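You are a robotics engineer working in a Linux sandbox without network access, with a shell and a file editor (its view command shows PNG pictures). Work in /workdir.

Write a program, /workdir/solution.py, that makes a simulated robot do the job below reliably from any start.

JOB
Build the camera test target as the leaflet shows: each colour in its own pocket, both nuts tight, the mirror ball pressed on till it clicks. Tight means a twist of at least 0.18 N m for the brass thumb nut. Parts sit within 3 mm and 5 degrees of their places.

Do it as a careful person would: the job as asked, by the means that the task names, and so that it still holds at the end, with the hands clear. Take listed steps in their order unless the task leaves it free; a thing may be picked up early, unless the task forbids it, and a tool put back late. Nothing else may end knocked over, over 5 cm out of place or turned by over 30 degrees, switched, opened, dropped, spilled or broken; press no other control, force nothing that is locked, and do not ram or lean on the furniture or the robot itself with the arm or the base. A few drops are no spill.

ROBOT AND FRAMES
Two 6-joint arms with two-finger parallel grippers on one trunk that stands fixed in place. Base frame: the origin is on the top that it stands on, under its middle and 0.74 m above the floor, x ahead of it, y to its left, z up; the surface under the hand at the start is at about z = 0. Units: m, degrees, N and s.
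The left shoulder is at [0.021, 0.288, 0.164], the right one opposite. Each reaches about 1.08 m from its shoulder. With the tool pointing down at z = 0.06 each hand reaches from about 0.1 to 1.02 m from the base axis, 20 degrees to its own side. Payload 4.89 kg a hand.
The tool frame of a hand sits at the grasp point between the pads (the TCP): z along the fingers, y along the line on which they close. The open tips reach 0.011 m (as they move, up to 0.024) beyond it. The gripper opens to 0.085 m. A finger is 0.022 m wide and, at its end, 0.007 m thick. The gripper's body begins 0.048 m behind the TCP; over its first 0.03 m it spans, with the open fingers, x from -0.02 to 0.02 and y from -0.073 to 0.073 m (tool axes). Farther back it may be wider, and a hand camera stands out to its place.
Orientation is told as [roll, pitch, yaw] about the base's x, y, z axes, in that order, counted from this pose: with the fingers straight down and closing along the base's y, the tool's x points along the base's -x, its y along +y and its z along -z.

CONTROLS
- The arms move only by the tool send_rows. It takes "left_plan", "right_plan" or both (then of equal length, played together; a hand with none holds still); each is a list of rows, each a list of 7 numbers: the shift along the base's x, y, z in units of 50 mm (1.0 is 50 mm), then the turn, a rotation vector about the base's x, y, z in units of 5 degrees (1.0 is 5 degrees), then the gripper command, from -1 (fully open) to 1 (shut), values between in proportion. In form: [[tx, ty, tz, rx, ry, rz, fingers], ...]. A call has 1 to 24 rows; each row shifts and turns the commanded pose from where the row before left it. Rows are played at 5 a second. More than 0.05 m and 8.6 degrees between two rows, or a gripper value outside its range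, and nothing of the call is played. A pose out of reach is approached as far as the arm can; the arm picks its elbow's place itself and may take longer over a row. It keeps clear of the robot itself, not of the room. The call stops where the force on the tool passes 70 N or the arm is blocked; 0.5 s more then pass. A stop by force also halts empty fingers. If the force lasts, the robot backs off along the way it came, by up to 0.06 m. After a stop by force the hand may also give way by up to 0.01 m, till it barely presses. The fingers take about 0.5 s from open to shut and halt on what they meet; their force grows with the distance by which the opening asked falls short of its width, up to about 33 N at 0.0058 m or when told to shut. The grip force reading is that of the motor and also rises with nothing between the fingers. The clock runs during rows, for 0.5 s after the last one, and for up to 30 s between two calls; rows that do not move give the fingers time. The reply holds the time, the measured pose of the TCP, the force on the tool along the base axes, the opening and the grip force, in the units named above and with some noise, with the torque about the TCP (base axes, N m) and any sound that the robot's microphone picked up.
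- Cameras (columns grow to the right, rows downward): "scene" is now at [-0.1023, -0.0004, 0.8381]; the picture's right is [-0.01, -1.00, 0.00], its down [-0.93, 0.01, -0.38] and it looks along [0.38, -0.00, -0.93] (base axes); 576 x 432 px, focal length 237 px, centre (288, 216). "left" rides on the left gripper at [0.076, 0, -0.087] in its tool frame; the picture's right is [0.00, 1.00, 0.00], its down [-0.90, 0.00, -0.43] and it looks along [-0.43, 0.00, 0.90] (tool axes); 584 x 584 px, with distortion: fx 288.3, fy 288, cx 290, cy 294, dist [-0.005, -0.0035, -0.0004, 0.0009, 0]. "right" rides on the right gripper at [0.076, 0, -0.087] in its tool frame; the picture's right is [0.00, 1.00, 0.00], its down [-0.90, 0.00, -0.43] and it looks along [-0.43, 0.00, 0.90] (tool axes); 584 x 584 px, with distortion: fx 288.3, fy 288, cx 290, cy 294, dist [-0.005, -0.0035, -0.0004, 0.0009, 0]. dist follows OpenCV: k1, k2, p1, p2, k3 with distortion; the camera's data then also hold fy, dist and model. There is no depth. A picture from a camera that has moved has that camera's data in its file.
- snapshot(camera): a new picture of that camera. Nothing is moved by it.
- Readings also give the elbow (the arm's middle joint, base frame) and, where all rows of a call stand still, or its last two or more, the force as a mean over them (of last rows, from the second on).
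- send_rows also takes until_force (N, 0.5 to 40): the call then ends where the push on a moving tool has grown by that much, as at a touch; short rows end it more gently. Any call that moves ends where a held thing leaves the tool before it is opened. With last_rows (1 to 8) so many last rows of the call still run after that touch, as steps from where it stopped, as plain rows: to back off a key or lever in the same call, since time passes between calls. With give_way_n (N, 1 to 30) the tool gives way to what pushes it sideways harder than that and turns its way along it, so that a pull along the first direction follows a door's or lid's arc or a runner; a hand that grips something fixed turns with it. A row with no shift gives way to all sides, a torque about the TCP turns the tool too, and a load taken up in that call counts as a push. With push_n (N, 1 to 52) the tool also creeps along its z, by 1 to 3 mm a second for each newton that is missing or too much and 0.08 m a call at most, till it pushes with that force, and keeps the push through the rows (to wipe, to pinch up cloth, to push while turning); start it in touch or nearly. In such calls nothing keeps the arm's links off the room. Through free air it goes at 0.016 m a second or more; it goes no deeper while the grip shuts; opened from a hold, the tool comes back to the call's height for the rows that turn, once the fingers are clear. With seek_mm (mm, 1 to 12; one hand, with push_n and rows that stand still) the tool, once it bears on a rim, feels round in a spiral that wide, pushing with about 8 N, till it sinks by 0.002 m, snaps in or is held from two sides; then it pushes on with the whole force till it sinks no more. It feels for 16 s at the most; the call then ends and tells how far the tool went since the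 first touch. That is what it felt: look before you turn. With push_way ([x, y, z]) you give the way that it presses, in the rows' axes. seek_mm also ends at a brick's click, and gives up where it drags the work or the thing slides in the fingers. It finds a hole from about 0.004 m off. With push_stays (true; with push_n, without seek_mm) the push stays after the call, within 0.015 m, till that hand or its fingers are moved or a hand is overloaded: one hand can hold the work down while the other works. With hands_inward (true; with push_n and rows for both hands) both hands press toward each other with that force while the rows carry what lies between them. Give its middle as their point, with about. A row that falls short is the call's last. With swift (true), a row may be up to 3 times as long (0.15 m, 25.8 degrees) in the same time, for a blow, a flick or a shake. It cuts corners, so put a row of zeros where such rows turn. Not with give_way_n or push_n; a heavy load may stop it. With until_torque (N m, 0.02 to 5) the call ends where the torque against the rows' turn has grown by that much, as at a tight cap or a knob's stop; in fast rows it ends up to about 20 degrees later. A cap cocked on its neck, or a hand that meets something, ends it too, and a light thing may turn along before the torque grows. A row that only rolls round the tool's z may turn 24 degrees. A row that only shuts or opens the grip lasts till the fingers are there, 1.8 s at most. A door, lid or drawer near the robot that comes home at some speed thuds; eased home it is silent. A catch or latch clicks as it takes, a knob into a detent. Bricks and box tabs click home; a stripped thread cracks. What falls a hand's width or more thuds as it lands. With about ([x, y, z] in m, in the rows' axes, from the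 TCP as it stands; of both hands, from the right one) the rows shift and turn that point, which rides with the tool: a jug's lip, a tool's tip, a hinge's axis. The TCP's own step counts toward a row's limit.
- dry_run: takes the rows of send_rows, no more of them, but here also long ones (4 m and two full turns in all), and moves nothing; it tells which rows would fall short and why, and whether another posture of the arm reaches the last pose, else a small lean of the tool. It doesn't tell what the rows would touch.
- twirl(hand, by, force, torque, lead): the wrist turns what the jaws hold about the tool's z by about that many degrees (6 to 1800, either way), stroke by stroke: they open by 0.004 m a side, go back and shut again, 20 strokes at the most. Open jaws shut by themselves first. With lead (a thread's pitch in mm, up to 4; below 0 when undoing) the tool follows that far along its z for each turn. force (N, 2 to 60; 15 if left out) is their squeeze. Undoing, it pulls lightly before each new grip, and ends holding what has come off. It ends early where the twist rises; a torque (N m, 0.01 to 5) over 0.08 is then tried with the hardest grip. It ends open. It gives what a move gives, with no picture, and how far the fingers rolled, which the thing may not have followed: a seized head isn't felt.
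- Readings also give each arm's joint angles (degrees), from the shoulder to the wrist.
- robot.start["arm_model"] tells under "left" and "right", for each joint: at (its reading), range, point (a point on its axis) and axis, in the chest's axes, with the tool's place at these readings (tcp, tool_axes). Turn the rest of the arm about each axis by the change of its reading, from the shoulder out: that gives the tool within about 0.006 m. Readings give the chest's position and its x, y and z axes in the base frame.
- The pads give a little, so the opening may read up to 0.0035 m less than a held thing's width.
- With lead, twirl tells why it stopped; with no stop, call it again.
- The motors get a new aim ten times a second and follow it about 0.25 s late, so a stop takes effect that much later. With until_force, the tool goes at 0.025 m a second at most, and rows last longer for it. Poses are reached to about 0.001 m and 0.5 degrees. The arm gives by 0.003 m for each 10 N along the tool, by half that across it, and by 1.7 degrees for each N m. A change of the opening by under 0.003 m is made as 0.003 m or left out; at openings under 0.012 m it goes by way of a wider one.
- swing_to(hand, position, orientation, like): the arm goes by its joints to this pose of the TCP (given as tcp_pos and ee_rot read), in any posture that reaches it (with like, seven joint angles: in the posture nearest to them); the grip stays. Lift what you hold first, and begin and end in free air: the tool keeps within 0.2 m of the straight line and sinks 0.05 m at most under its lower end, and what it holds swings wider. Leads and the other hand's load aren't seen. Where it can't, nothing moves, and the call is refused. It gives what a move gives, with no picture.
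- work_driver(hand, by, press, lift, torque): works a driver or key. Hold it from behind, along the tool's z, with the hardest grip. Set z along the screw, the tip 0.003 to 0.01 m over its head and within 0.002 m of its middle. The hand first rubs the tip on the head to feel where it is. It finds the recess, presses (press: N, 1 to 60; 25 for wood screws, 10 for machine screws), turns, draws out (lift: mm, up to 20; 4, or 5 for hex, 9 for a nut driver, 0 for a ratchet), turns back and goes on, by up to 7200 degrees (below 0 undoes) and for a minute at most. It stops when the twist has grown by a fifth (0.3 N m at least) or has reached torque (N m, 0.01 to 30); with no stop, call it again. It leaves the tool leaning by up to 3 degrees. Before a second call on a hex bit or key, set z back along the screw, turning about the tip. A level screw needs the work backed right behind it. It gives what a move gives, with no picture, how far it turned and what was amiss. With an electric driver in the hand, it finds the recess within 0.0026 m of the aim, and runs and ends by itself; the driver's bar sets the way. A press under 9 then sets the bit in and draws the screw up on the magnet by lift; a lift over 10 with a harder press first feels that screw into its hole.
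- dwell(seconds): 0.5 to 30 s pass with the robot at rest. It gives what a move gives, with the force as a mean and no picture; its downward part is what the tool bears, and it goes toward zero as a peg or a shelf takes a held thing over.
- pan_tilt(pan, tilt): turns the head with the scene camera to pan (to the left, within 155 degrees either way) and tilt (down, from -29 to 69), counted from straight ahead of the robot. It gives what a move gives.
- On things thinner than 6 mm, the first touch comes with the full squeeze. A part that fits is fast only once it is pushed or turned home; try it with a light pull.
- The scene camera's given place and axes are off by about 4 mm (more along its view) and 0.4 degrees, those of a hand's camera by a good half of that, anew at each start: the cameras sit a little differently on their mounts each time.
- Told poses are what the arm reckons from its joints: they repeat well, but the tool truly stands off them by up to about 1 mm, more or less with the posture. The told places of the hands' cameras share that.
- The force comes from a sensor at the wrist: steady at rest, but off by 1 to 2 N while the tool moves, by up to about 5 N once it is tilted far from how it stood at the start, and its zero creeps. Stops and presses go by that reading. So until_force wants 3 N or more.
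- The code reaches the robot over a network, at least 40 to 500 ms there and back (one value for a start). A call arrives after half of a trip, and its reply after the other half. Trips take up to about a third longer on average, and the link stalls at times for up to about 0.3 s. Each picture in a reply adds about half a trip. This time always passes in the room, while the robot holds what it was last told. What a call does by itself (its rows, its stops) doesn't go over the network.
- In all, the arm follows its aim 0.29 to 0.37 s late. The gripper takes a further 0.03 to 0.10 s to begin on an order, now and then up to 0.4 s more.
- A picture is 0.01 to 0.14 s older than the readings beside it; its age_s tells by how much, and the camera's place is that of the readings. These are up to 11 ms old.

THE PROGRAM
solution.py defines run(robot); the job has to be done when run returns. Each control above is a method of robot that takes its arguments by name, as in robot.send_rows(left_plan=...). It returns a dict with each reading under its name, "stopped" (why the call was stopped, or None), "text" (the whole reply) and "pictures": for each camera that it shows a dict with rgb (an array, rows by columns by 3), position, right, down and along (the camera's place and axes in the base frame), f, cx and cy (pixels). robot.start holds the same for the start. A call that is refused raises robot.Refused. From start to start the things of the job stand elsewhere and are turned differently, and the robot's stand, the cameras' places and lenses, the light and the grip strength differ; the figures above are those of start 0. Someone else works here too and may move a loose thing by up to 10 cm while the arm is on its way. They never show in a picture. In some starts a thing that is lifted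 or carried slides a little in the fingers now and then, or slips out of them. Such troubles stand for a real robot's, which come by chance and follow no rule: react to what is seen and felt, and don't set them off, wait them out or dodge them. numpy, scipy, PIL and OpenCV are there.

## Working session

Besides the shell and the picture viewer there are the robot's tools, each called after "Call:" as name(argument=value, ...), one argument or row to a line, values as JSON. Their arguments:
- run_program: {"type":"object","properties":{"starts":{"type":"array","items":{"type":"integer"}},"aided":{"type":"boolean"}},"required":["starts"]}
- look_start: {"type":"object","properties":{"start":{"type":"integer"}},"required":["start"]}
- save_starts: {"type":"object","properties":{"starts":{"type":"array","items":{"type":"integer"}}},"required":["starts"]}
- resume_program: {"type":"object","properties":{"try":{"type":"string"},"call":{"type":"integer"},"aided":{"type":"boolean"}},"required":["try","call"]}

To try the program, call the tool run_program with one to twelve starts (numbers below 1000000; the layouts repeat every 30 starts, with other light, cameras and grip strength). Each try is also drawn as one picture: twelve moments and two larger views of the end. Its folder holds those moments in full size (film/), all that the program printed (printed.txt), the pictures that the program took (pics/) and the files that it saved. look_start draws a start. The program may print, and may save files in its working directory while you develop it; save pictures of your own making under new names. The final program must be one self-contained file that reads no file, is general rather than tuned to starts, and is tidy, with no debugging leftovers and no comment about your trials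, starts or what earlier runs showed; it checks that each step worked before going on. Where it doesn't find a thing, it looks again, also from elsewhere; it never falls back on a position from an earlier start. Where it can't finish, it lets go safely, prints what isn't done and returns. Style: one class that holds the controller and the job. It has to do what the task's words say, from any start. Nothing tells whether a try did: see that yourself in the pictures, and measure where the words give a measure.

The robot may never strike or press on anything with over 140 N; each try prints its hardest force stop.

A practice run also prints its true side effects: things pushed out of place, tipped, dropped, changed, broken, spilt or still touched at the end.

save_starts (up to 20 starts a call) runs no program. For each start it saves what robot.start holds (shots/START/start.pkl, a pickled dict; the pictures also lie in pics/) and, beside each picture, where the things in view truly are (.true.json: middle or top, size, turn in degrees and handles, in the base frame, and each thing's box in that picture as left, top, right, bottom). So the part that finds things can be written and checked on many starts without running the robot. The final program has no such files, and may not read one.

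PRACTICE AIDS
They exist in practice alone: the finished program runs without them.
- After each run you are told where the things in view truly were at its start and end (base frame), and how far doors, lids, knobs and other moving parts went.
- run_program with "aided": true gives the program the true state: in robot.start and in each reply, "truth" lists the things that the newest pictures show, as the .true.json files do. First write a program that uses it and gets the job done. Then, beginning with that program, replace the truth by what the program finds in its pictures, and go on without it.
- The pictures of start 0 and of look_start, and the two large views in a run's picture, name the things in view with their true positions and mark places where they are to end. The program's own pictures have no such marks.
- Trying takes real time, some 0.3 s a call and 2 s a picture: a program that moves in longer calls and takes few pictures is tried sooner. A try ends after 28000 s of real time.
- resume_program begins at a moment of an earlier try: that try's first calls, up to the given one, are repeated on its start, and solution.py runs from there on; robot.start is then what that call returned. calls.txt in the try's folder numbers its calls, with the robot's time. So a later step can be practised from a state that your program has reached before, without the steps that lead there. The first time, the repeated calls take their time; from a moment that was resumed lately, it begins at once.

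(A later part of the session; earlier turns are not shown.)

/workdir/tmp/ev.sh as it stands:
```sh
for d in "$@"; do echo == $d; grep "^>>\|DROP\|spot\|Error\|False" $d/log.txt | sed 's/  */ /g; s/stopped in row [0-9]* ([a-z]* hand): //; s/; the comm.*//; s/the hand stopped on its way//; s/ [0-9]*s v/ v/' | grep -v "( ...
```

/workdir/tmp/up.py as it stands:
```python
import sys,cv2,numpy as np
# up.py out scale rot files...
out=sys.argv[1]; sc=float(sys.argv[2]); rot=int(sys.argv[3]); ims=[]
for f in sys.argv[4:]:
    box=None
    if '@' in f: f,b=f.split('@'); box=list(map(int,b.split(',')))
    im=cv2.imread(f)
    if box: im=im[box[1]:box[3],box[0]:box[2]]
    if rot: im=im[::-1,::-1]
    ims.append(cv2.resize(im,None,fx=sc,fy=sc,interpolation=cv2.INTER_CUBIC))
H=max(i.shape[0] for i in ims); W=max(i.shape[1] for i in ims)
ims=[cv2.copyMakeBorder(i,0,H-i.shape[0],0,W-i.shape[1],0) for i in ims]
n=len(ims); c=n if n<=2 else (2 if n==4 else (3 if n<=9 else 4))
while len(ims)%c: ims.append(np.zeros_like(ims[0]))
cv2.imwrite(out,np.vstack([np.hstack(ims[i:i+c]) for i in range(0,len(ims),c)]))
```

Call:
run_program(
  starts=[82,83,84,85,86,87,88,89],
  aided=true,
)

```text
start 82: the program ran to its end; ended at 875 s after 693 calls; force stops 0; side effects: none; picture: runs/035_start82/film.png
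truly, at the start (base frame, m): target base middle [0.276, -0.015, 0.02], turned 8.0 degrees; red block middle [0.273, -0.299, 0.013], turned -84.0 degrees; green block middle [0.36, -0.367, 0.013], turned -84.0 degrees; blue block middle [0.266, -0.223, 0.013], turned -84.0 degrees; white block middle [0.353, -0.291, 0.013], turned -84.0 degrees; grey block middle [0.281, -0.374, 0.013], turned -84.0 degrees; yellow block middle [0.346, -0.215, 0.013], turned -84.0 degrees; window mask middle [0.317, 0.261, 0.025], turned -101.0 degrees; brass thumb nut middle [0.231, 0.354, 0.012], turned -101.0 degrees; brass thumb nut middle [0.218, 0.285, 0.012], turned -101.0 degrees; mirror ball middle [0.2, 0.212, 0.035], turned -101.0 degrees; target leaflet middle [0.584, -0.027, 0.133], turned -96.0 degrees; yellow t-shirt middle [0.568, -0.421, 0.036], its own corners (two of the hem, then the upper outer ends) [[0.489, -0.425, 0.005], [0.561, -0.417, 0.005], [0.617, -0.519, 0.005], [0.513, -0.344, 0.005]], the middle of its top edge [0.652, -0.444, 0.009], 20% lying open; blue washing tub middle [0.565, -0.43, 0.043], turned -90.0 degrees; block tray middle [0.313, -0.295, 0.006], turned -84.0 degrees; mask tray middle [0.28, 0.268, 0.008], turned -101.0 degrees
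truly, at the end (base frame, m): target base middle [0.275, -0.013, 0.02], turned 7.0 degrees; red block middle [0.219, -0.016, 0.019], turned -83.0 degrees; green block middle [0.275, -0.009, 0.019], turned -83.0 degrees; blue block middle [0.329, -0.001, 0.019], turned -83.0 degrees; white block middle [0.225, -0.072, 0.019], turned -83.0 degrees; grey block middle [0.281, -0.065, 0.019], turned -83.0 degrees; yellow block middle [0.337, -0.057, 0.019], turned -83.0 degrees; window mask middle [0.278, -0.038, 0.038], turned 7.0 degrees; brass thumb nut middle [0.381, -0.024, 0.04], turned 174.0 degrees; brass thumb nut middle [0.174, -0.05, 0.04], turned 139.0 degrees; mirror ball middle [0.266, 0.053, 0.059], turned -175.0 degrees; yellow t-shirt middle [0.568, -0.421, 0.036], its own corners (two of the hem, then the upper outer ends) [[0.489, -0.425, 0.005], [0.561, -0.417, 0.005], [0.617, -0.519, 0.005], [0.513, -0.344, 0.005]], the middle of its top edge [0.652, -0.444, 0.009], 20% lying open; blue washing tub middle [0.565, -0.43, 0.043], turned -90.0 degrees; folded blue t-shirt middle [0.585, 0.435, 0.031], turned -89.0 degrees
The camera test target is built.

start 83: the program ran to its end; ended at 704 s after 438 calls; force stops 0; side effects: none; picture: runs/035_start83/film.png
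truly, at the start (base frame, m): target base middle [0.314, 0.075, 0.02], turned 9.0 degrees; red block middle [0.256, -0.215, 0.013], turned 32.0 degrees; green block middle [0.36, -0.286, 0.013], turned -85.0 degrees; blue block middle [0.268, -0.141, 0.013], turned -85.0 degrees; white block middle [0.353, -0.21, 0.013], turned -85.0 degrees; grey block middle [0.28, -0.292, 0.013], turned -85.0 degrees; yellow block middle [0.347, -0.134, 0.013], turned -85.0 degrees; window mask middle [0.334, 0.316, 0.024], turned 89.0 degrees; brass thumb nut middle [0.22, 0.439, 0.012], turned -90.0 degrees; brass thumb nut middle [0.22, 0.369, 0.012], turned -90.0 degrees; mirror ball middle [0.217, 0.294, 0.035], turned -90.0 degrees; yellow t-shirt middle [0.568, -0.321, 0.036], its own corners (two of the hem, then the upper outer ends) [[0.489, -0.325, 0.005], [0.561, -0.317, 0.005], [0.617, -0.419, 0.005], [0.513, -0.244, 0.005]], the middle of its top edge [0.652, -0.344, 0.009], 20% lying open; blue washing tub middle [0.565, -0.33, 0.043], turned -90.0 degrees; folded blue t-shirt middle [0.585, 0.535, 0.031], turned -89.0 degrees; folded red t-shirt middle [0.595, 0.539, 0.01], turned -91.0 degrees; target leaflet middle [0.6, 0.07, 0.133], turned -91.0 degrees
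truly, at the end (base frame, m): target base middle [0.314, 0.075, 0.02], turned 9.0 degrees; red block middle [0.258, 0.07, 0.019], turned 9.0 degrees; green block middle [0.313, 0.078, 0.019], turned -81.0 degrees; blue block middle [0.369, 0.087, 0.019], turned -81.0 degrees; white block middle [0.268, 0.014, 0.019], turned -81.0 degrees; grey block middle [0.323, 0.024, 0.019], turned -81.0 degrees; yellow block middle [0.377, 0.032, 0.019], turned -81.0 degrees; window mask middle [0.334, 0.316, 0.024], turned 89.0 degrees; brass thumb nut middle [0.22, 0.369, 0.012], turned -90.0 degrees; mirror ball middle [0.217, 0.294, 0.035], turned -90.0 degrees; mask tray middle [0.284, 0.364, 0.008], turned -90.0 degrees; folded blue t-shirt middle [0.585, 0.535, 0.031], turned -89.0 degrees; folded red t-shirt middle [0.595, 0.539, 0.01], turned -91.0 degrees
Stopped: not every block sits in its pocket. Not done: the pockets filled, the mask laid o

start 84: the program ran to its end; ended at 781 s after 613 calls; force stops 0; side effects: none; picture: runs/035_start84/film.png
truly, at the start (base frame, m): target base middle [0.286, 0.032, 0.02], turned 108.0 degrees; red block middle [0.218, -0.275, 0.013], turned -125.0 degrees; green block middle [0.311, -0.344, 0.013], turned -93.0 degrees; blue block middle [0.24, -0.188, 0.013], turned -93.0 degrees; white block middle [0.318, -0.247, 0.013], turned 18.0 degrees; grey block middle [0.231, -0.34, 0.013], turned -93.0 degrees; yellow block middle [0.32, -0.193, 0.013], turned -93.0 degrees; window mask middle [0.298, 0.315, 0.025], turned -90.0 degrees; brass thumb nut middle [0.196, 0.39, 0.012], turned -90.0 degrees; brass thumb nut middle [0.196, 0.32, 0.012], turned -90.0 degrees; mirror ball middle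 [0.192, 0.245, 0.035], turned -90.0 degrees; target leaflet middle [0.553, 0.047, 0.133], turned -92.0 degrees; yellow t-shirt middle [0.518, -0.371, 0.036], its own corners (two of the hem, then the upper outer ends) [[0.439, -0.375, 0.005], [0.511, -0.367, 0.005], [0.567, -0.469, 0.005], [0.463, -0.294, 0.005]], the middle of its top edge [0.602, -0.394, 0.009], 20% lying open; blue washing tub middle [0.515, -0.38, 0.043], turned -90.0 degrees; folded blue t-shirt middle [0.535, 0.485, 0.031], turned -89.0 degrees; block tray middle [0.275, -0.266, 0.006], turned -93.0 degrees
truly, at the end (base frame, m): target base middle [0.285, 0.034, 0.02], turned 109.0 degrees; red block middle [0.3, -0.02, 0.019], turned -161.0 degrees; green block middle [0.282, 0.033, 0.019], turned -71.0 degrees; blue block middle [0.263, 0.086, 0.019], turned -71.0 degrees; white block middle [0.353, -0.002, 0.019], turned 19.0 degrees; grey block middle [0.335, 0.051, 0.019], turned -71.0 degrees; yellow block middle [0.317, 0.104, 0.019], turned -161.0 degrees; window mask middle [0.309, 0.042, 0.038], turned -71.0 degrees; brass thumb nut middle [0.342, -0.057, 0.04], turned 151.0 degrees; brass thumb nut middle [0.274, 0.14, 0.04], turned -113.0 degrees; mirror ball middle [0.223, 0.013, 0.059], turned 180.0 degrees; folded blue t-shirt middle [0.535, 0.485, 0.031], turned -89.0 degrees; folded red t-shirt middle [0.545, 0.489, 0.01], turned -91.0 degrees; yellow t-shirt middle [0.518, -0.371, 0.036], its own corners (two of the hem, then the upper outer ends) [[0.439, -0.375, 0.005], [0.511, -0.367, 0.005], [0.567, -0.469, 0.005], [0.463, -0.294, 0.005]], the middle of its top edge [0.602, -0.394, 0.009], 20% lying open; blue washing tub middle [0.515, -0.38, 0.043], turned -90.0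 degrees; mask tray middle [0.26, 0.315, 0.008], turned -90.0 degrees
The camera test target is built.

start 85: the program ran to its end; ended at 999 s after 650 calls; force stops 0; side effects: none; picture: runs/035_start85/film.png
truly, at the start (base frame, m): target base middle [0.317, 0.078, 0.02], turned -167.0 degrees; red block middle [0.262, -0.21, 0.013], turned -170.0 degrees; green block middle [0.355, -0.277, 0.013], turned -86.0 degrees; blue block middle [0.266, -0.13, 0.013], turned -86.0 degrees; white block middle [0.35, -0.201, 0.013], turned -86.0 degrees; grey block middle [0.275, -0.282, 0.013], turned -86.0 degrees; yellow block middle [0.345, -0.125, 0.013], turned -86.0 degrees; window mask middle [0.334, 0.363, 0.025], turned -90.0 degrees; brass thumb nut middle [0.232, 0.438, 0.012], turned -90.0 degrees; brass thumb nut middle [0.232, 0.368, 0.012], turned -90.0 degrees; mirror ball middle [0.228, 0.293, 0.035], turned -90.0 degrees; target leaflet middle [0.581, 0.068, 0.133], turned -94.0 degrees; yellow t-shirt middle [0.568, -0.321, 0.036], its own corners (two of the hem, then the upper outer ends) [[0.489, -0.325, 0.005], [0.561, -0.317, 0.005], [0.617, -0.419, 0.005], [0.513, -0.244, 0.005]], the middle of its top edge [0.652, -0.344, 0.009], 20% lying open; folded blue t-shirt middle [0.585, 0.535, 0.031], turned -89.0 degrees; blue washing tub middle [0.565, -0.33, 0.043], turned -90.0 degrees; folded red t-shirt middle [0.595, 0.539, 0.01], turned -91.0 degrees
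truly, at the end (base frame, m): target base middle [0.317, 0.078, 0.02], turned -167.0 degrees; red block middle [0.372, 0.086, 0.019], turned -167.0 degrees; green block middle [0.318, 0.074, 0.019], turned -77.0 degrees; blue block middle [0.263, 0.062, 0.019], turned -77.0 degrees; white block middle [0.36, 0.141, 0.019], turned -78.0 degrees; grey block middle [0.305, 0.128, 0.019], turned -77.0 degrees; yellow block middle [0.25, 0.116, 0.019], turned -77.0 degrees; window mask middle [0.311, 0.102, 0.038], turned 13.0 degrees; brass thumb nut middle [0.21, 0.078, 0.04], turned -155.0 degrees; brass thumb nut middle [0.413, 0.123, 0.04], turned 121.0 degrees; mirror ball middle [0.331, 0.013, 0.059], turned 165.0 degrees; mask tray middle [0.296, 0.363, 0.008], turned -90.0 degrees; folded blue t-shirt middle [0.585, 0.535, 0.031], turned -89.0 degrees; folded red t-shirt middle [0.595, 0.539, 0.01], turned -91.0 degrees
The camera test target is built.

start 86: the program ran to its end; ended at 1049 s after 715 calls; force stops 0; side effects: none; picture: runs/035_start86/film.png
truly, at the start (base frame, m): target base middle [0.2, 0.038, 0.02], turned -89.0 degrees; red block middle [0.213, -0.265, 0.013], turned -179.0 degrees; green block middle [0.312, -0.343, 0.013], turned -89.0 degrees; blue block middle [0.23, -0.192, 0.013], turned -89.0 degrees; white block middle [0.311, -0.267, 0.013], turned -89.0 degrees; grey block middle [0.232, -0.344, 0.013], turned -89.0 degrees; yellow block middle [0.31, -0.191, 0.013], turned -89.0 degrees; window mask middle [0.298, 0.315, 0.025], turned -90.0 degrees; brass thumb nut middle [0.196, 0.39, 0.012], turned -90.0 degrees; brass thumb nut middle [0.196, 0.32, 0.012], turned -90.0 degrees; mirror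 ball middle [0.192, 0.245, 0.035], turned -90.0 degrees; yellow t-shirt middle [0.518, -0.371, 0.036], its own corners (two of the hem, then the upper outer ends) [[0.439, -0.375, 0.005], [0.511, -0.367, 0.005], [0.567, -0.469, 0.005], [0.463, -0.294, 0.005]], the middle of its top edge [0.602, -0.394, 0.009], 20% lying open; blue washing tub middle [0.515, -0.38, 0.043], turned -90.0 degrees; target leaflet middle [0.526, 0.013, 0.133], turned -98.0 degrees; block tray middle [0.271, -0.268, 0.006], turned -89.0 degrees; folded blue t-shirt middle [0.535, 0.485, 0.031], turned -89.0 degrees
truly, at the end (base frame, m): target base middle [0.2, 0.041, 0.02], turned -90.0 degrees; red block middle [0.203, 0.097, 0.019], turned -180.0 degrees; green block middle [0.204, 0.041, 0.019], turned -90.0 degrees; blue block middle [0.204, -0.014, 0.019], turned -90.0 degrees; white block middle [0.147, 0.097, 0.019], turned -89.0 degrees; grey block middle [0.148, 0.041, 0.019], turned -90.0 degrees; yellow block middle [0.148, -0.015, 0.019], turned -89.0 degrees; window mask middle [0.175, 0.042, 0.038], turned -90.0 degrees; brass thumb nut middle [0.175, 0.145, 0.04], turned 130.0 degrees; brass thumb nut middle [0.177, -0.063, 0.04], turned -71.0 degrees; mirror ball middle [0.266, 0.042, 0.059], turned 180.0 degrees; folded blue t-shirt middle [0.535, 0.485, 0.031], turned -89.0 degrees; folded red t-shirt middle [0.545, 0.489, 0.01], turned -91.0 degrees; yellow t-shirt middle [0.518, -0.371, 0.036], its own corners (two of the hem, then the upper outer ends) [[0.439, -0.375, 0.005], [0.511, -0.367, 0.005], [0.567, -0.469, 0.005], [0.463, -0.294, 0.005]], the middle of its top edge [0.602, -0.394, 0.009], 20% lying open; blue washing tub middle [0.515, -0.38, 0.043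], turned -90.0 degrees; mask tray middle [0.26, 0.315, 0.008], turned -90.0 degrees
The camera test target is built.

start 87: the program ran to its end; ended at 1904 s after 1112 calls; force stops 0; side effects: none; picture: runs/035_start87/film.png
truly, at the start (base frame, m): target base middle [0.274, -0.019, 0.02], turned -103.0 degrees; red block middle [0.262, -0.334, 0.013], turned 91.0 degrees; green block middle [0.335, -0.394, 0.013], turned -87.0 degrees; blue block middle [0.247, -0.246, 0.013], turned -87.0 degrees; white block middle [0.331, -0.318, 0.013], turned -87.0 degrees; grey block middle [0.255, -0.398, 0.013], turned -87.0 degrees; yellow block middle [0.327, -0.242, 0.013], turned -87.0 degrees; window mask middle [0.333, 0.29, 0.025], turned 87.0 degrees; brass thumb nut middle [0.212, 0.344, 0.012], turned -92.0 degrees; brass thumb nut middle [0.211, 0.274, 0.012], turned -92.0 degrees; target leaflet middle [0.553, 0.029, 0.133], turned -97.0 degrees; yellow t-shirt middle [0.568, -0.421, 0.036], its own corners (two of the hem, then the upper outer ends) [[0.489, -0.425, 0.005], [0.561, -0.417, 0.005], [0.617, -0.519, 0.005], [0.513, -0.344, 0.005]], the middle of its top edge [0.652, -0.444, 0.009], 20% lying open; blue washing tub middle [0.565, -0.43, 0.043], turned -90.0 degrees; block tray middle [0.291, -0.32, 0.006], turned -87.0 degrees
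truly, at the end (base frame, m): target base middle [0.271, -0.019, 0.02], turned -102.0 degrees; red block middle [0.286, 0.036, 0.019], turned 78.0 degrees; green block middle [0.274, -0.019, 0.019], turned -102.0 degrees; blue block middle [0.264, -0.074, 0.019], turned -102.0 degrees; white block middle [0.232, 0.047, 0.019], turned -102.0 degrees; grey block middle [0.22, -0.007, 0.019], turned -102.0 degrees; yellow block middle [0.209, -0.062, 0.019], turned -102.0 degrees; window mask middle [0.246, -0.014, 0.038], turned -102.0 degrees; brass thumb nut middle [0.27, 0.088, 0.04], turned 134.0 degrees; brass thumb nut middle [0.226, -0.115, 0.04], turned -174.0 degrees; mirror ball middle [0.336, -0.033, 0.059], turned -136.0 degrees; yellow t-shirt middle [0.568, -0.421, 0.036], its own corners (two of the hem, then the upper outer ends) [[0.489, -0.425, 0.005], [0.561, -0.417, 0.005], [0.617, -0.519, 0.005], [0.513, -0.344, 0.005]], the middle of its top edge [0.652, -0.444, 0.009], 20% lying open; blue washing tub middle [0.565, -0.43, 0.043], turned -90.0 degrees; folded blue t-shirt middle [0.585, 0.435, 0.031], turned -89.0 degrees; block tray middle [0.291, -0.32, 0.006], turned -87.0 degrees
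The camera test target is built.

start 88: the program ran to its end; ended at 959 s after 621 calls; force stops 0; side effects: none; picture: runs/035_start88/film.png
truly, at the start (base frame, m): target base middle [0.291, 0.01, 0.02], turned 177.0 degrees; red block middle [0.275, -0.297, 0.013], turned -95.0 degrees; green block middle [0.348, -0.379, 0.013], turned -95.0 degrees; blue block middle [0.282, -0.221, 0.013], turned -95.0 degrees; white block middle [0.368, -0.307, 0.013], turned 32.0 degrees; grey block middle [0.269, -0.372, 0.013], turned -95.0 degrees; yellow block middle [0.361, -0.228, 0.013], turned -95.0 degrees; window mask middle [0.348, 0.265, 0.025], turned -90.0 degrees; brass thumb nut middle [0.246, 0.34, 0.012], turned -90.0 degrees; brass thumb nut middle [0.246, 0.27, 0.012], turned -90.0 degrees; mirror ball middle [0.242, 0.195, 0.035], turned -90.0 degrees; target leaflet middle [0.576, 0.001, 0.133], turned -94.0 degrees; yellow t-shirt middle [0.568, -0.421, 0.036], its own corners (two of the hem, then the upper outer ends) [[0.489, -0.425, 0.005], [0.561, -0.417, 0.005], [0.617, -0.519, 0.005], [0.513, -0.344, 0.005]], the middle of its top edge [0.652, -0.444, 0.009], 20% lying open; blue washing tub middle [0.565, -0.43, 0.043], turned -90.0 degrees; mask tray middle [0.31, 0.265, 0.008], turned -90.0 degrees; block tray middle [0.315, -0.3, 0.006], turned -95.0 degrees
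truly, at the end (base frame, m): target base middle [0.289, 0.011, 0.02], turned 177.0 degrees; red block middle [0.345, 0.004, 0.019], turned -93.0 degrees; green block middle [0.289, 0.007, 0.019], turned -93.0 degrees; blue block middle [0.234, 0.009, 0.019], turned -93.0 degrees; white block middle [0.349, 0.06, 0.019], turned -3.0 degrees; grey block middle [0.292, 0.063, 0.019], turned -92.0 degrees; yellow block middle [0.237, 0.066, 0.019], turned -93.0 degrees; window mask middle [0.291, 0.036, 0.038], turned -3.0 degrees; brass thumb nut middle [0.394, 0.029, 0.04], turned 151.0 degrees; brass thumb nut middle [0.187, 0.04, 0.04], turned 167.0 degrees; mirror ball middle [0.286, -0.055, 0.059], turned -105.0 degrees; yellow t-shirt middle [0.568, -0.421, 0.036], its own corners (two of the hem, then the upper outer ends) [[0.489, -0.425, 0.005], [0.561, -0.417, 0.005], [0.617, -0.519, 0.005], [0.513, -0.344, 0.005]], the middle of its top edge [0.652, -0.444, 0.009], 20% lying open; blue washing tub middle [0.565, -0.43, 0.043], turned -90.0 degrees; folded blue t-shirt middle [0.585, 0.435, 0.031], turned -89.0 degrees
The camera test target is built.

start 89: the program ran to its end; ended at 963 s after 625 calls; force stops 0; side effects: none; picture: runs/035_start89/film.png
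truly, at the start (base frame, m): target base middle [0.251, -0.021, 0.02], turned -153.0 degrees; red block middle [0.262, -0.299, 0.013], turned -12.0 degrees; green block middle [0.354, -0.38, 0.013], turned -91.0 degrees; blue block middle [0.278, -0.226, 0.013], turned -91.0 degrees; white block middle [0.356, -0.304, 0.013], turned -91.0 degrees; grey block middle [0.274, -0.378, 0.013], turned -91.0 degrees; yellow block middle [0.358, -0.228, 0.013], turned -91.0 degrees; window mask middle [0.338, 0.264, 0.025], turned -94.0 degrees; brass thumb nut middle [0.241, 0.345, 0.012], turned -94.0 degrees; brass thumb nut middle [0.237, 0.275, 0.012], turned -94.0 degrees; mirror ball middle [0.228, 0.201, 0.035], turned -94.0 degrees; target leaflet middle [0.579, 0.006, 0.133], turned -92.0 degrees; yellow t-shirt middle [0.568, -0.42, 0.036], its own corners (two of the hem, then the upper outer ends) [[0.489, -0.425, 0.005], [0.561, -0.417, 0.005], [0.617, -0.519, 0.005], [0.513, -0.344, 0.005]], the middle of its top edge [0.652, -0.443, 0.009], 20% lying open; blue washing tub middle [0.565, -0.43, 0.043], turned -90.0 degrees; block tray middle [0.316, -0.303, 0.006], turned -91.0 degrees; mask tray middle [0.3, 0.266, 0.008], turned -94.0 degrees
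truly, at the end (base frame, m): target base middle [0.251, -0.021, 0.02], turned -153.0 degrees; red block middle [0.302, 0.001, 0.019], turned 27.0 degrees; green block middle [0.252, -0.024, 0.019], turned -64.0 degrees; blue block middle [0.203, -0.049, 0.019], turned -64.0 degrees; white block middle [0.277, 0.051, 0.019], turned -63.0 degrees; grey block middle [0.228, 0.026, 0.019], turned -63.0 degrees; yellow block middle [0.178, 0.001, 0.019], turned -63.0 degrees; window mask middle [0.239, 0.001, 0.038], turned 27.0 degrees; brass thumb nut middle [0.333, 0.047, 0.04], turned 150.0 degrees; brass thumb nut middle [0.147, -0.046, 0.04], turned 151.0 degrees; mirror ball middle [0.28, -0.08, 0.059], turned -138.0 degrees; yellow t-shirt middle [0.568, -0.42, 0.036], its own corners (two of the hem, then the upper outer ends) [[0.489, -0.425, 0.005], [0.561, -0.417, 0.005], [0.617, -0.519, 0.005], [0.513, -0.344, 0.005]], the middle of its top edge [0.652, -0.443, 0.009], 20% lying open; blue washing tub middle [0.565, -0.43, 0.043], turned -90.0 degrees; folded blue t-shirt middle [0.585, 0.436, 0.031], turned -89.0 degrees; block tray middle [0.316, -0.303, 0.006], turned -91.0 degrees
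The camera test target is built.
```

```bash
cd /workdir; sed -i 's/| grep -v "(dropped)" |/| grep -v "worked.*0.09 False\\|is built" |/' tmp/ev.sh; N=40 bash tmp/ev.sh runs/035_start*
```

```text
== runs/035_start82
>> mask: it isn't where it was
 [260 v55] spot [316.89 261.42 16.27] 0.27 [316.84 262.11 15.08 79.35 0.57] az 7 T(317 261 f15 y-101 t0)
== runs/035_start83
 [196 v40] sits grey block False [-0.09 0.11 -1.25 -0.06 0.02 0.37] r0.49 T(323 24 f10 y-80 t0)
 [239 v50] sits grey block False [ 0.06 -0.57 -2.21 -0.08 -0.03 0.5 ] r0.46 T(323 24 f10 y-80 t0)
 [257 v56] spot [323.96 22.59 18.53] 0.33 [323.73 23.33 9.19 9.41 0.04] az -153 T(323 24 f10 y-80 t0)
 [285 v61] sits grey block False [ 0.32 -0.27 -1.32 -0.06 0. -0.39] r0.49 T(323 23 f10 y-81 t0)
 [300 v66] sits grey block False [ 0.33 -0.91 -2.23 -0.09 -0.02 0.38] r0.44 T(323 23 f10 y-81 t0)
 [318 v72] spot [323.99 22.25 18.19] 1.09 [324.34 22.92 8.58 98.53 0.35] az -97 T(323 23 f10 y-81 t0)
 [327 v75] spot [312.4 69.78 33.08] 1.45 [319.82 44.78 15.71 -81.55 32.28] az -77 T(323 23 f10 y-81 t0)
 [342 v80] spot [ 285.19 -539.34 32.57] 1.55 [ 274.85 -560.57 10.42 103.04 86.34] az 90 T(323 23 f10 y-81 t0)
 [358 v85] spot [529.09 -55.56 44.48] 1.34 [534.61 -52.7 12.08 -1.42 0.53] az 176 T(323 23 f10 y-81 t0)
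 [367 v88] spot [544.17 103.25 17.74] 1.55 [506.86 72.73 22.21 173.8 97.91] az -1 T(323 23 f10 y-81 t0)
>> grey block: it isn't to be seen within reach
 [394 v96] spot [324.04 22.62 17.85] 0.36 [324.13 23. 9.31 9.48 0.54] az -162 T(323 23 f10 y-81 t0)
 [434 v103] sits grey block False [ 0.67 -0.46 -2.13 -0.13 0.03 -0.04] r0.44 T(323 24 f10 y-81 t0)
>> Stopped: not every block sits in its pocket. Not done: the pockets filled, the mask laid on, both nuts tight, the mirror ball pressed on.
== runs/035_start84
== runs/035_start85
>> white block: it isn't where it was
 [224 v48] spot [ 289.62 -194.89 12.23] 0.19 [ 290.25 -195.06 3.29 90. 1.08] az -148 T(288 -195 f4 y-89 t0)
== runs/035_start86
>> blue block: it isn't where it was
 [84 v23] spot [ 248.81 -169.17 13.21] 0.49 [ 249.59 -168.99 3.36 92.22 0.04] az -114 T(250 -169 f4 y-88 t0)
>> second nut: it isn't in the fingers
 [412 v74] spot [194.73 317.87 11.69] 0.13 [195.61 317.2 3.86 -0.07 0.22] az 178 T(195 317 f4 y-88 t0)
== runs/035_start87
>> green block: it isn't where it was
 [113 v28] spot [ 353.51 -370.62 13.65] 0.19 [ 353.94 -371.39 3.94 -174.36 1.67] az 168 T(355 -371 f4 y-85 t0)
>> first nut:  (the held thing left the tool
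 [327 v68] spot [207.65 343.68 15.5 ] 0.17 [ 214.51 346.96 8.45 -150.66 44.9 ] az -152 T(210 344 f-4 y-77 t47)
>> first nut: it has to be set upright first
 [370 v77] spot [211.5 345.75 17.08] 0.18 [218.91 344.21 8.85 163.6 46.01] az 163 T(214 346 f-4 y-120 t47)
>> first nut: it has to be set upright first
 [411 v86] spot [211.35 344.9 16.34] 0.17 [217.97 342. 9.02 153.13 46.51] az 151 T(213 344 f-4 y-136 t47)
>> first nut: it has to be set upright first
 [452 v95] spot [211.22 345.36 15.83] 0.18 [ 219.05 345.42 8.78 -178.23 45.38] az -180 T(213 345 f-4 y-105 t47)
>> first nut: it has to be set upright first
 [491 v104] spot [210.77 345.73 14.94] 0.19 [218.45 344.04 8.74 165.22 47.78] az 165 T(213 345 f-4 y-122 t47)
>> first nut: it has to be set upright first
 [530 v113] spot [210.16 345.37 15.71] 0.19 [ 218.29 345.95 9.12 -176.03 48.81] az -177 T(212 346 f-4 y-105 t47)
>> first nut: it has to be set upright first
 [569 v122] spot [210. 346.29 15.44] 0.20 [216.84 343.03 8.6 152.35 45.92] az 150 T(212 345 f-4 y-137 t47)
>> first nut: it has to be set upright first
 [610 v131] spot [211.56 345.11 15.98] 0.16 [218.02 342.04 8.76 153.21 45.32] az 151 T(213 345 f-4 y-135 t47)
>> first nut: it has to be set upright first
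 [650 v140] spot [214.28 344.06 15.87] 0.17 [222.26 342.18 9.21 164.59 47.42] az 164 T(217 344 f-4 y-121 t47)
>> first nut: it has to be set upright first
 [691 v149] spot [208.86 346.36 12.69] 0.12 [209.48 345.74 3.83 -0.05 0.34] az 179 T(210 345 f4 y-98 t0)
>> first nut:  (the held thing left the tool
 [729 v157] spot [210.64 344.81 11.06] 0.13 [211.31 343.49 3.78 -0.02 0.27] az 178 T(212 343 f4 y-81 t0)
== runs/035_start88
== runs/035_start89
```

```bash
cd /workdir && grep "picked.*first nut" runs/035_start87/log.txt | sed 's/  */ /g' | cut -c1-150; grep "sits grey" runs/035_start83/log.txt | sed 's/  */ /g' | cut -c1-100;  python3 tmp/up.py tmp/a.png 1.5 1 runs/035_start83/v39.png@150,250,450,550 runs/035_start83/v40.png@150,250,450,550 runs/035_start83/v49.png@150,250,450,550 runs/035_start83/v50.png@150,250,450,550 runs/035_start83/v55.png@150,250,450,550 runs/035_start83/v56.png@150,250,450,550
```

```text
 [304 490s v62] picked True first nut left [212.14 343.7 3.66 -0. 0.39] pose [ 25. -15.2] 0.0252
 [344 557s v71] picked True first nut left [ 214.74 346.73 9.11 -150.58 44.78] pose [44.5 27.7] 0.024
 [385 632s v80] picked True first nut left [219.27 344.4 9.75 162.94 46.85] pose [ 26.7 -13.7] 0.024
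 [426 705s v89] picked True first nut left [217.79 341.45 9.55 153.91 47.95] pose [ 26.5 -32.3] 0.024
 [467 779s v98] picked True first nut left [ 219.33 345.81 9.49 -178.9 46.57] pose [26.8 3.5] 0.0244
 [506 851s v107] picked True first nut left [218.28 343.4 9.8 165.98 48.52] pose [ 26.7 -18.4] 0.024
 [545 922s v116] picked True first nut left [ 218.66 346.1 10.09 -175.94 49.42] pose [26.8 2.6] 0.0244
 [584 995s v125] picked True first nut left [216.78 342.2 9.78 153.25 48.69] pose [ 26.7 -33.3] 0.024
 [626 1072s v134] picked True first nut left [218.2 341.54 10.18 153.86 49.4 ] pose [ 26.7 -30.9] 0.024
 [665 1142s v143] picked True first nut left [222.55 342.16 9.97 164.42 48.87] pose [ 17.7 -15.2] 0.024
 [706 1216s v151] picked True first nut left [209.92 345.53 4.43 -0.05 0.71] pose [ 24.9 -15. ] 0.0256
 [742 1274s v159] picked True first nut left [211.57 343.55 3.82 -0.02 0.55] pose [ 24.9 -14.9] 0.024
 [196 272s v40] sits grey block False [-0.09 0.11 -1.25 -0.06 0.02 0.37] r0.49 T(323 24 f10 y-80 t0)
 [205 285s v43] sits grey block True [ 0.13 0.14 -1.12 0. 0.14 0.13] r0.61 T(323 24 f10 y-80 t0)
 [239 328s v50] sits grey block False [ 0.06 -0.57 -2.21 -0.08 -0.03 0.5 ] r0.46 T(323 24 f10 y-80 t
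 [285 400s v61] sits grey block False [ 0.32 -0.27 -1.32 -0.06 0. -0.39] r0.49 T(323 23 f10 y-81 t0)
 [294 413s v64] sits grey block True [ 0.41 0.09 -1.09 0.08 -0.07 -0.04] r0.58 T(323 23 f10 y-81 t0)
 [300 423s v66] sits grey block False [ 0.33 -0.91 -2.23 -0.09 -0.02 0.38] r0.44 T(323 23 f10 y-81 t
 [425 679s v101] sits grey block True [ 0.68 0.15 -0.42 -0.16 0.02 -0.3 ] r0.65 T(323 24 f10 y-81 t0
 [434 696s v103] sits grey block False [ 0.67 -0.46 -2.13 -0.13 0.03 -0.04] r0.44 T(323 24 f10 y-81 
```

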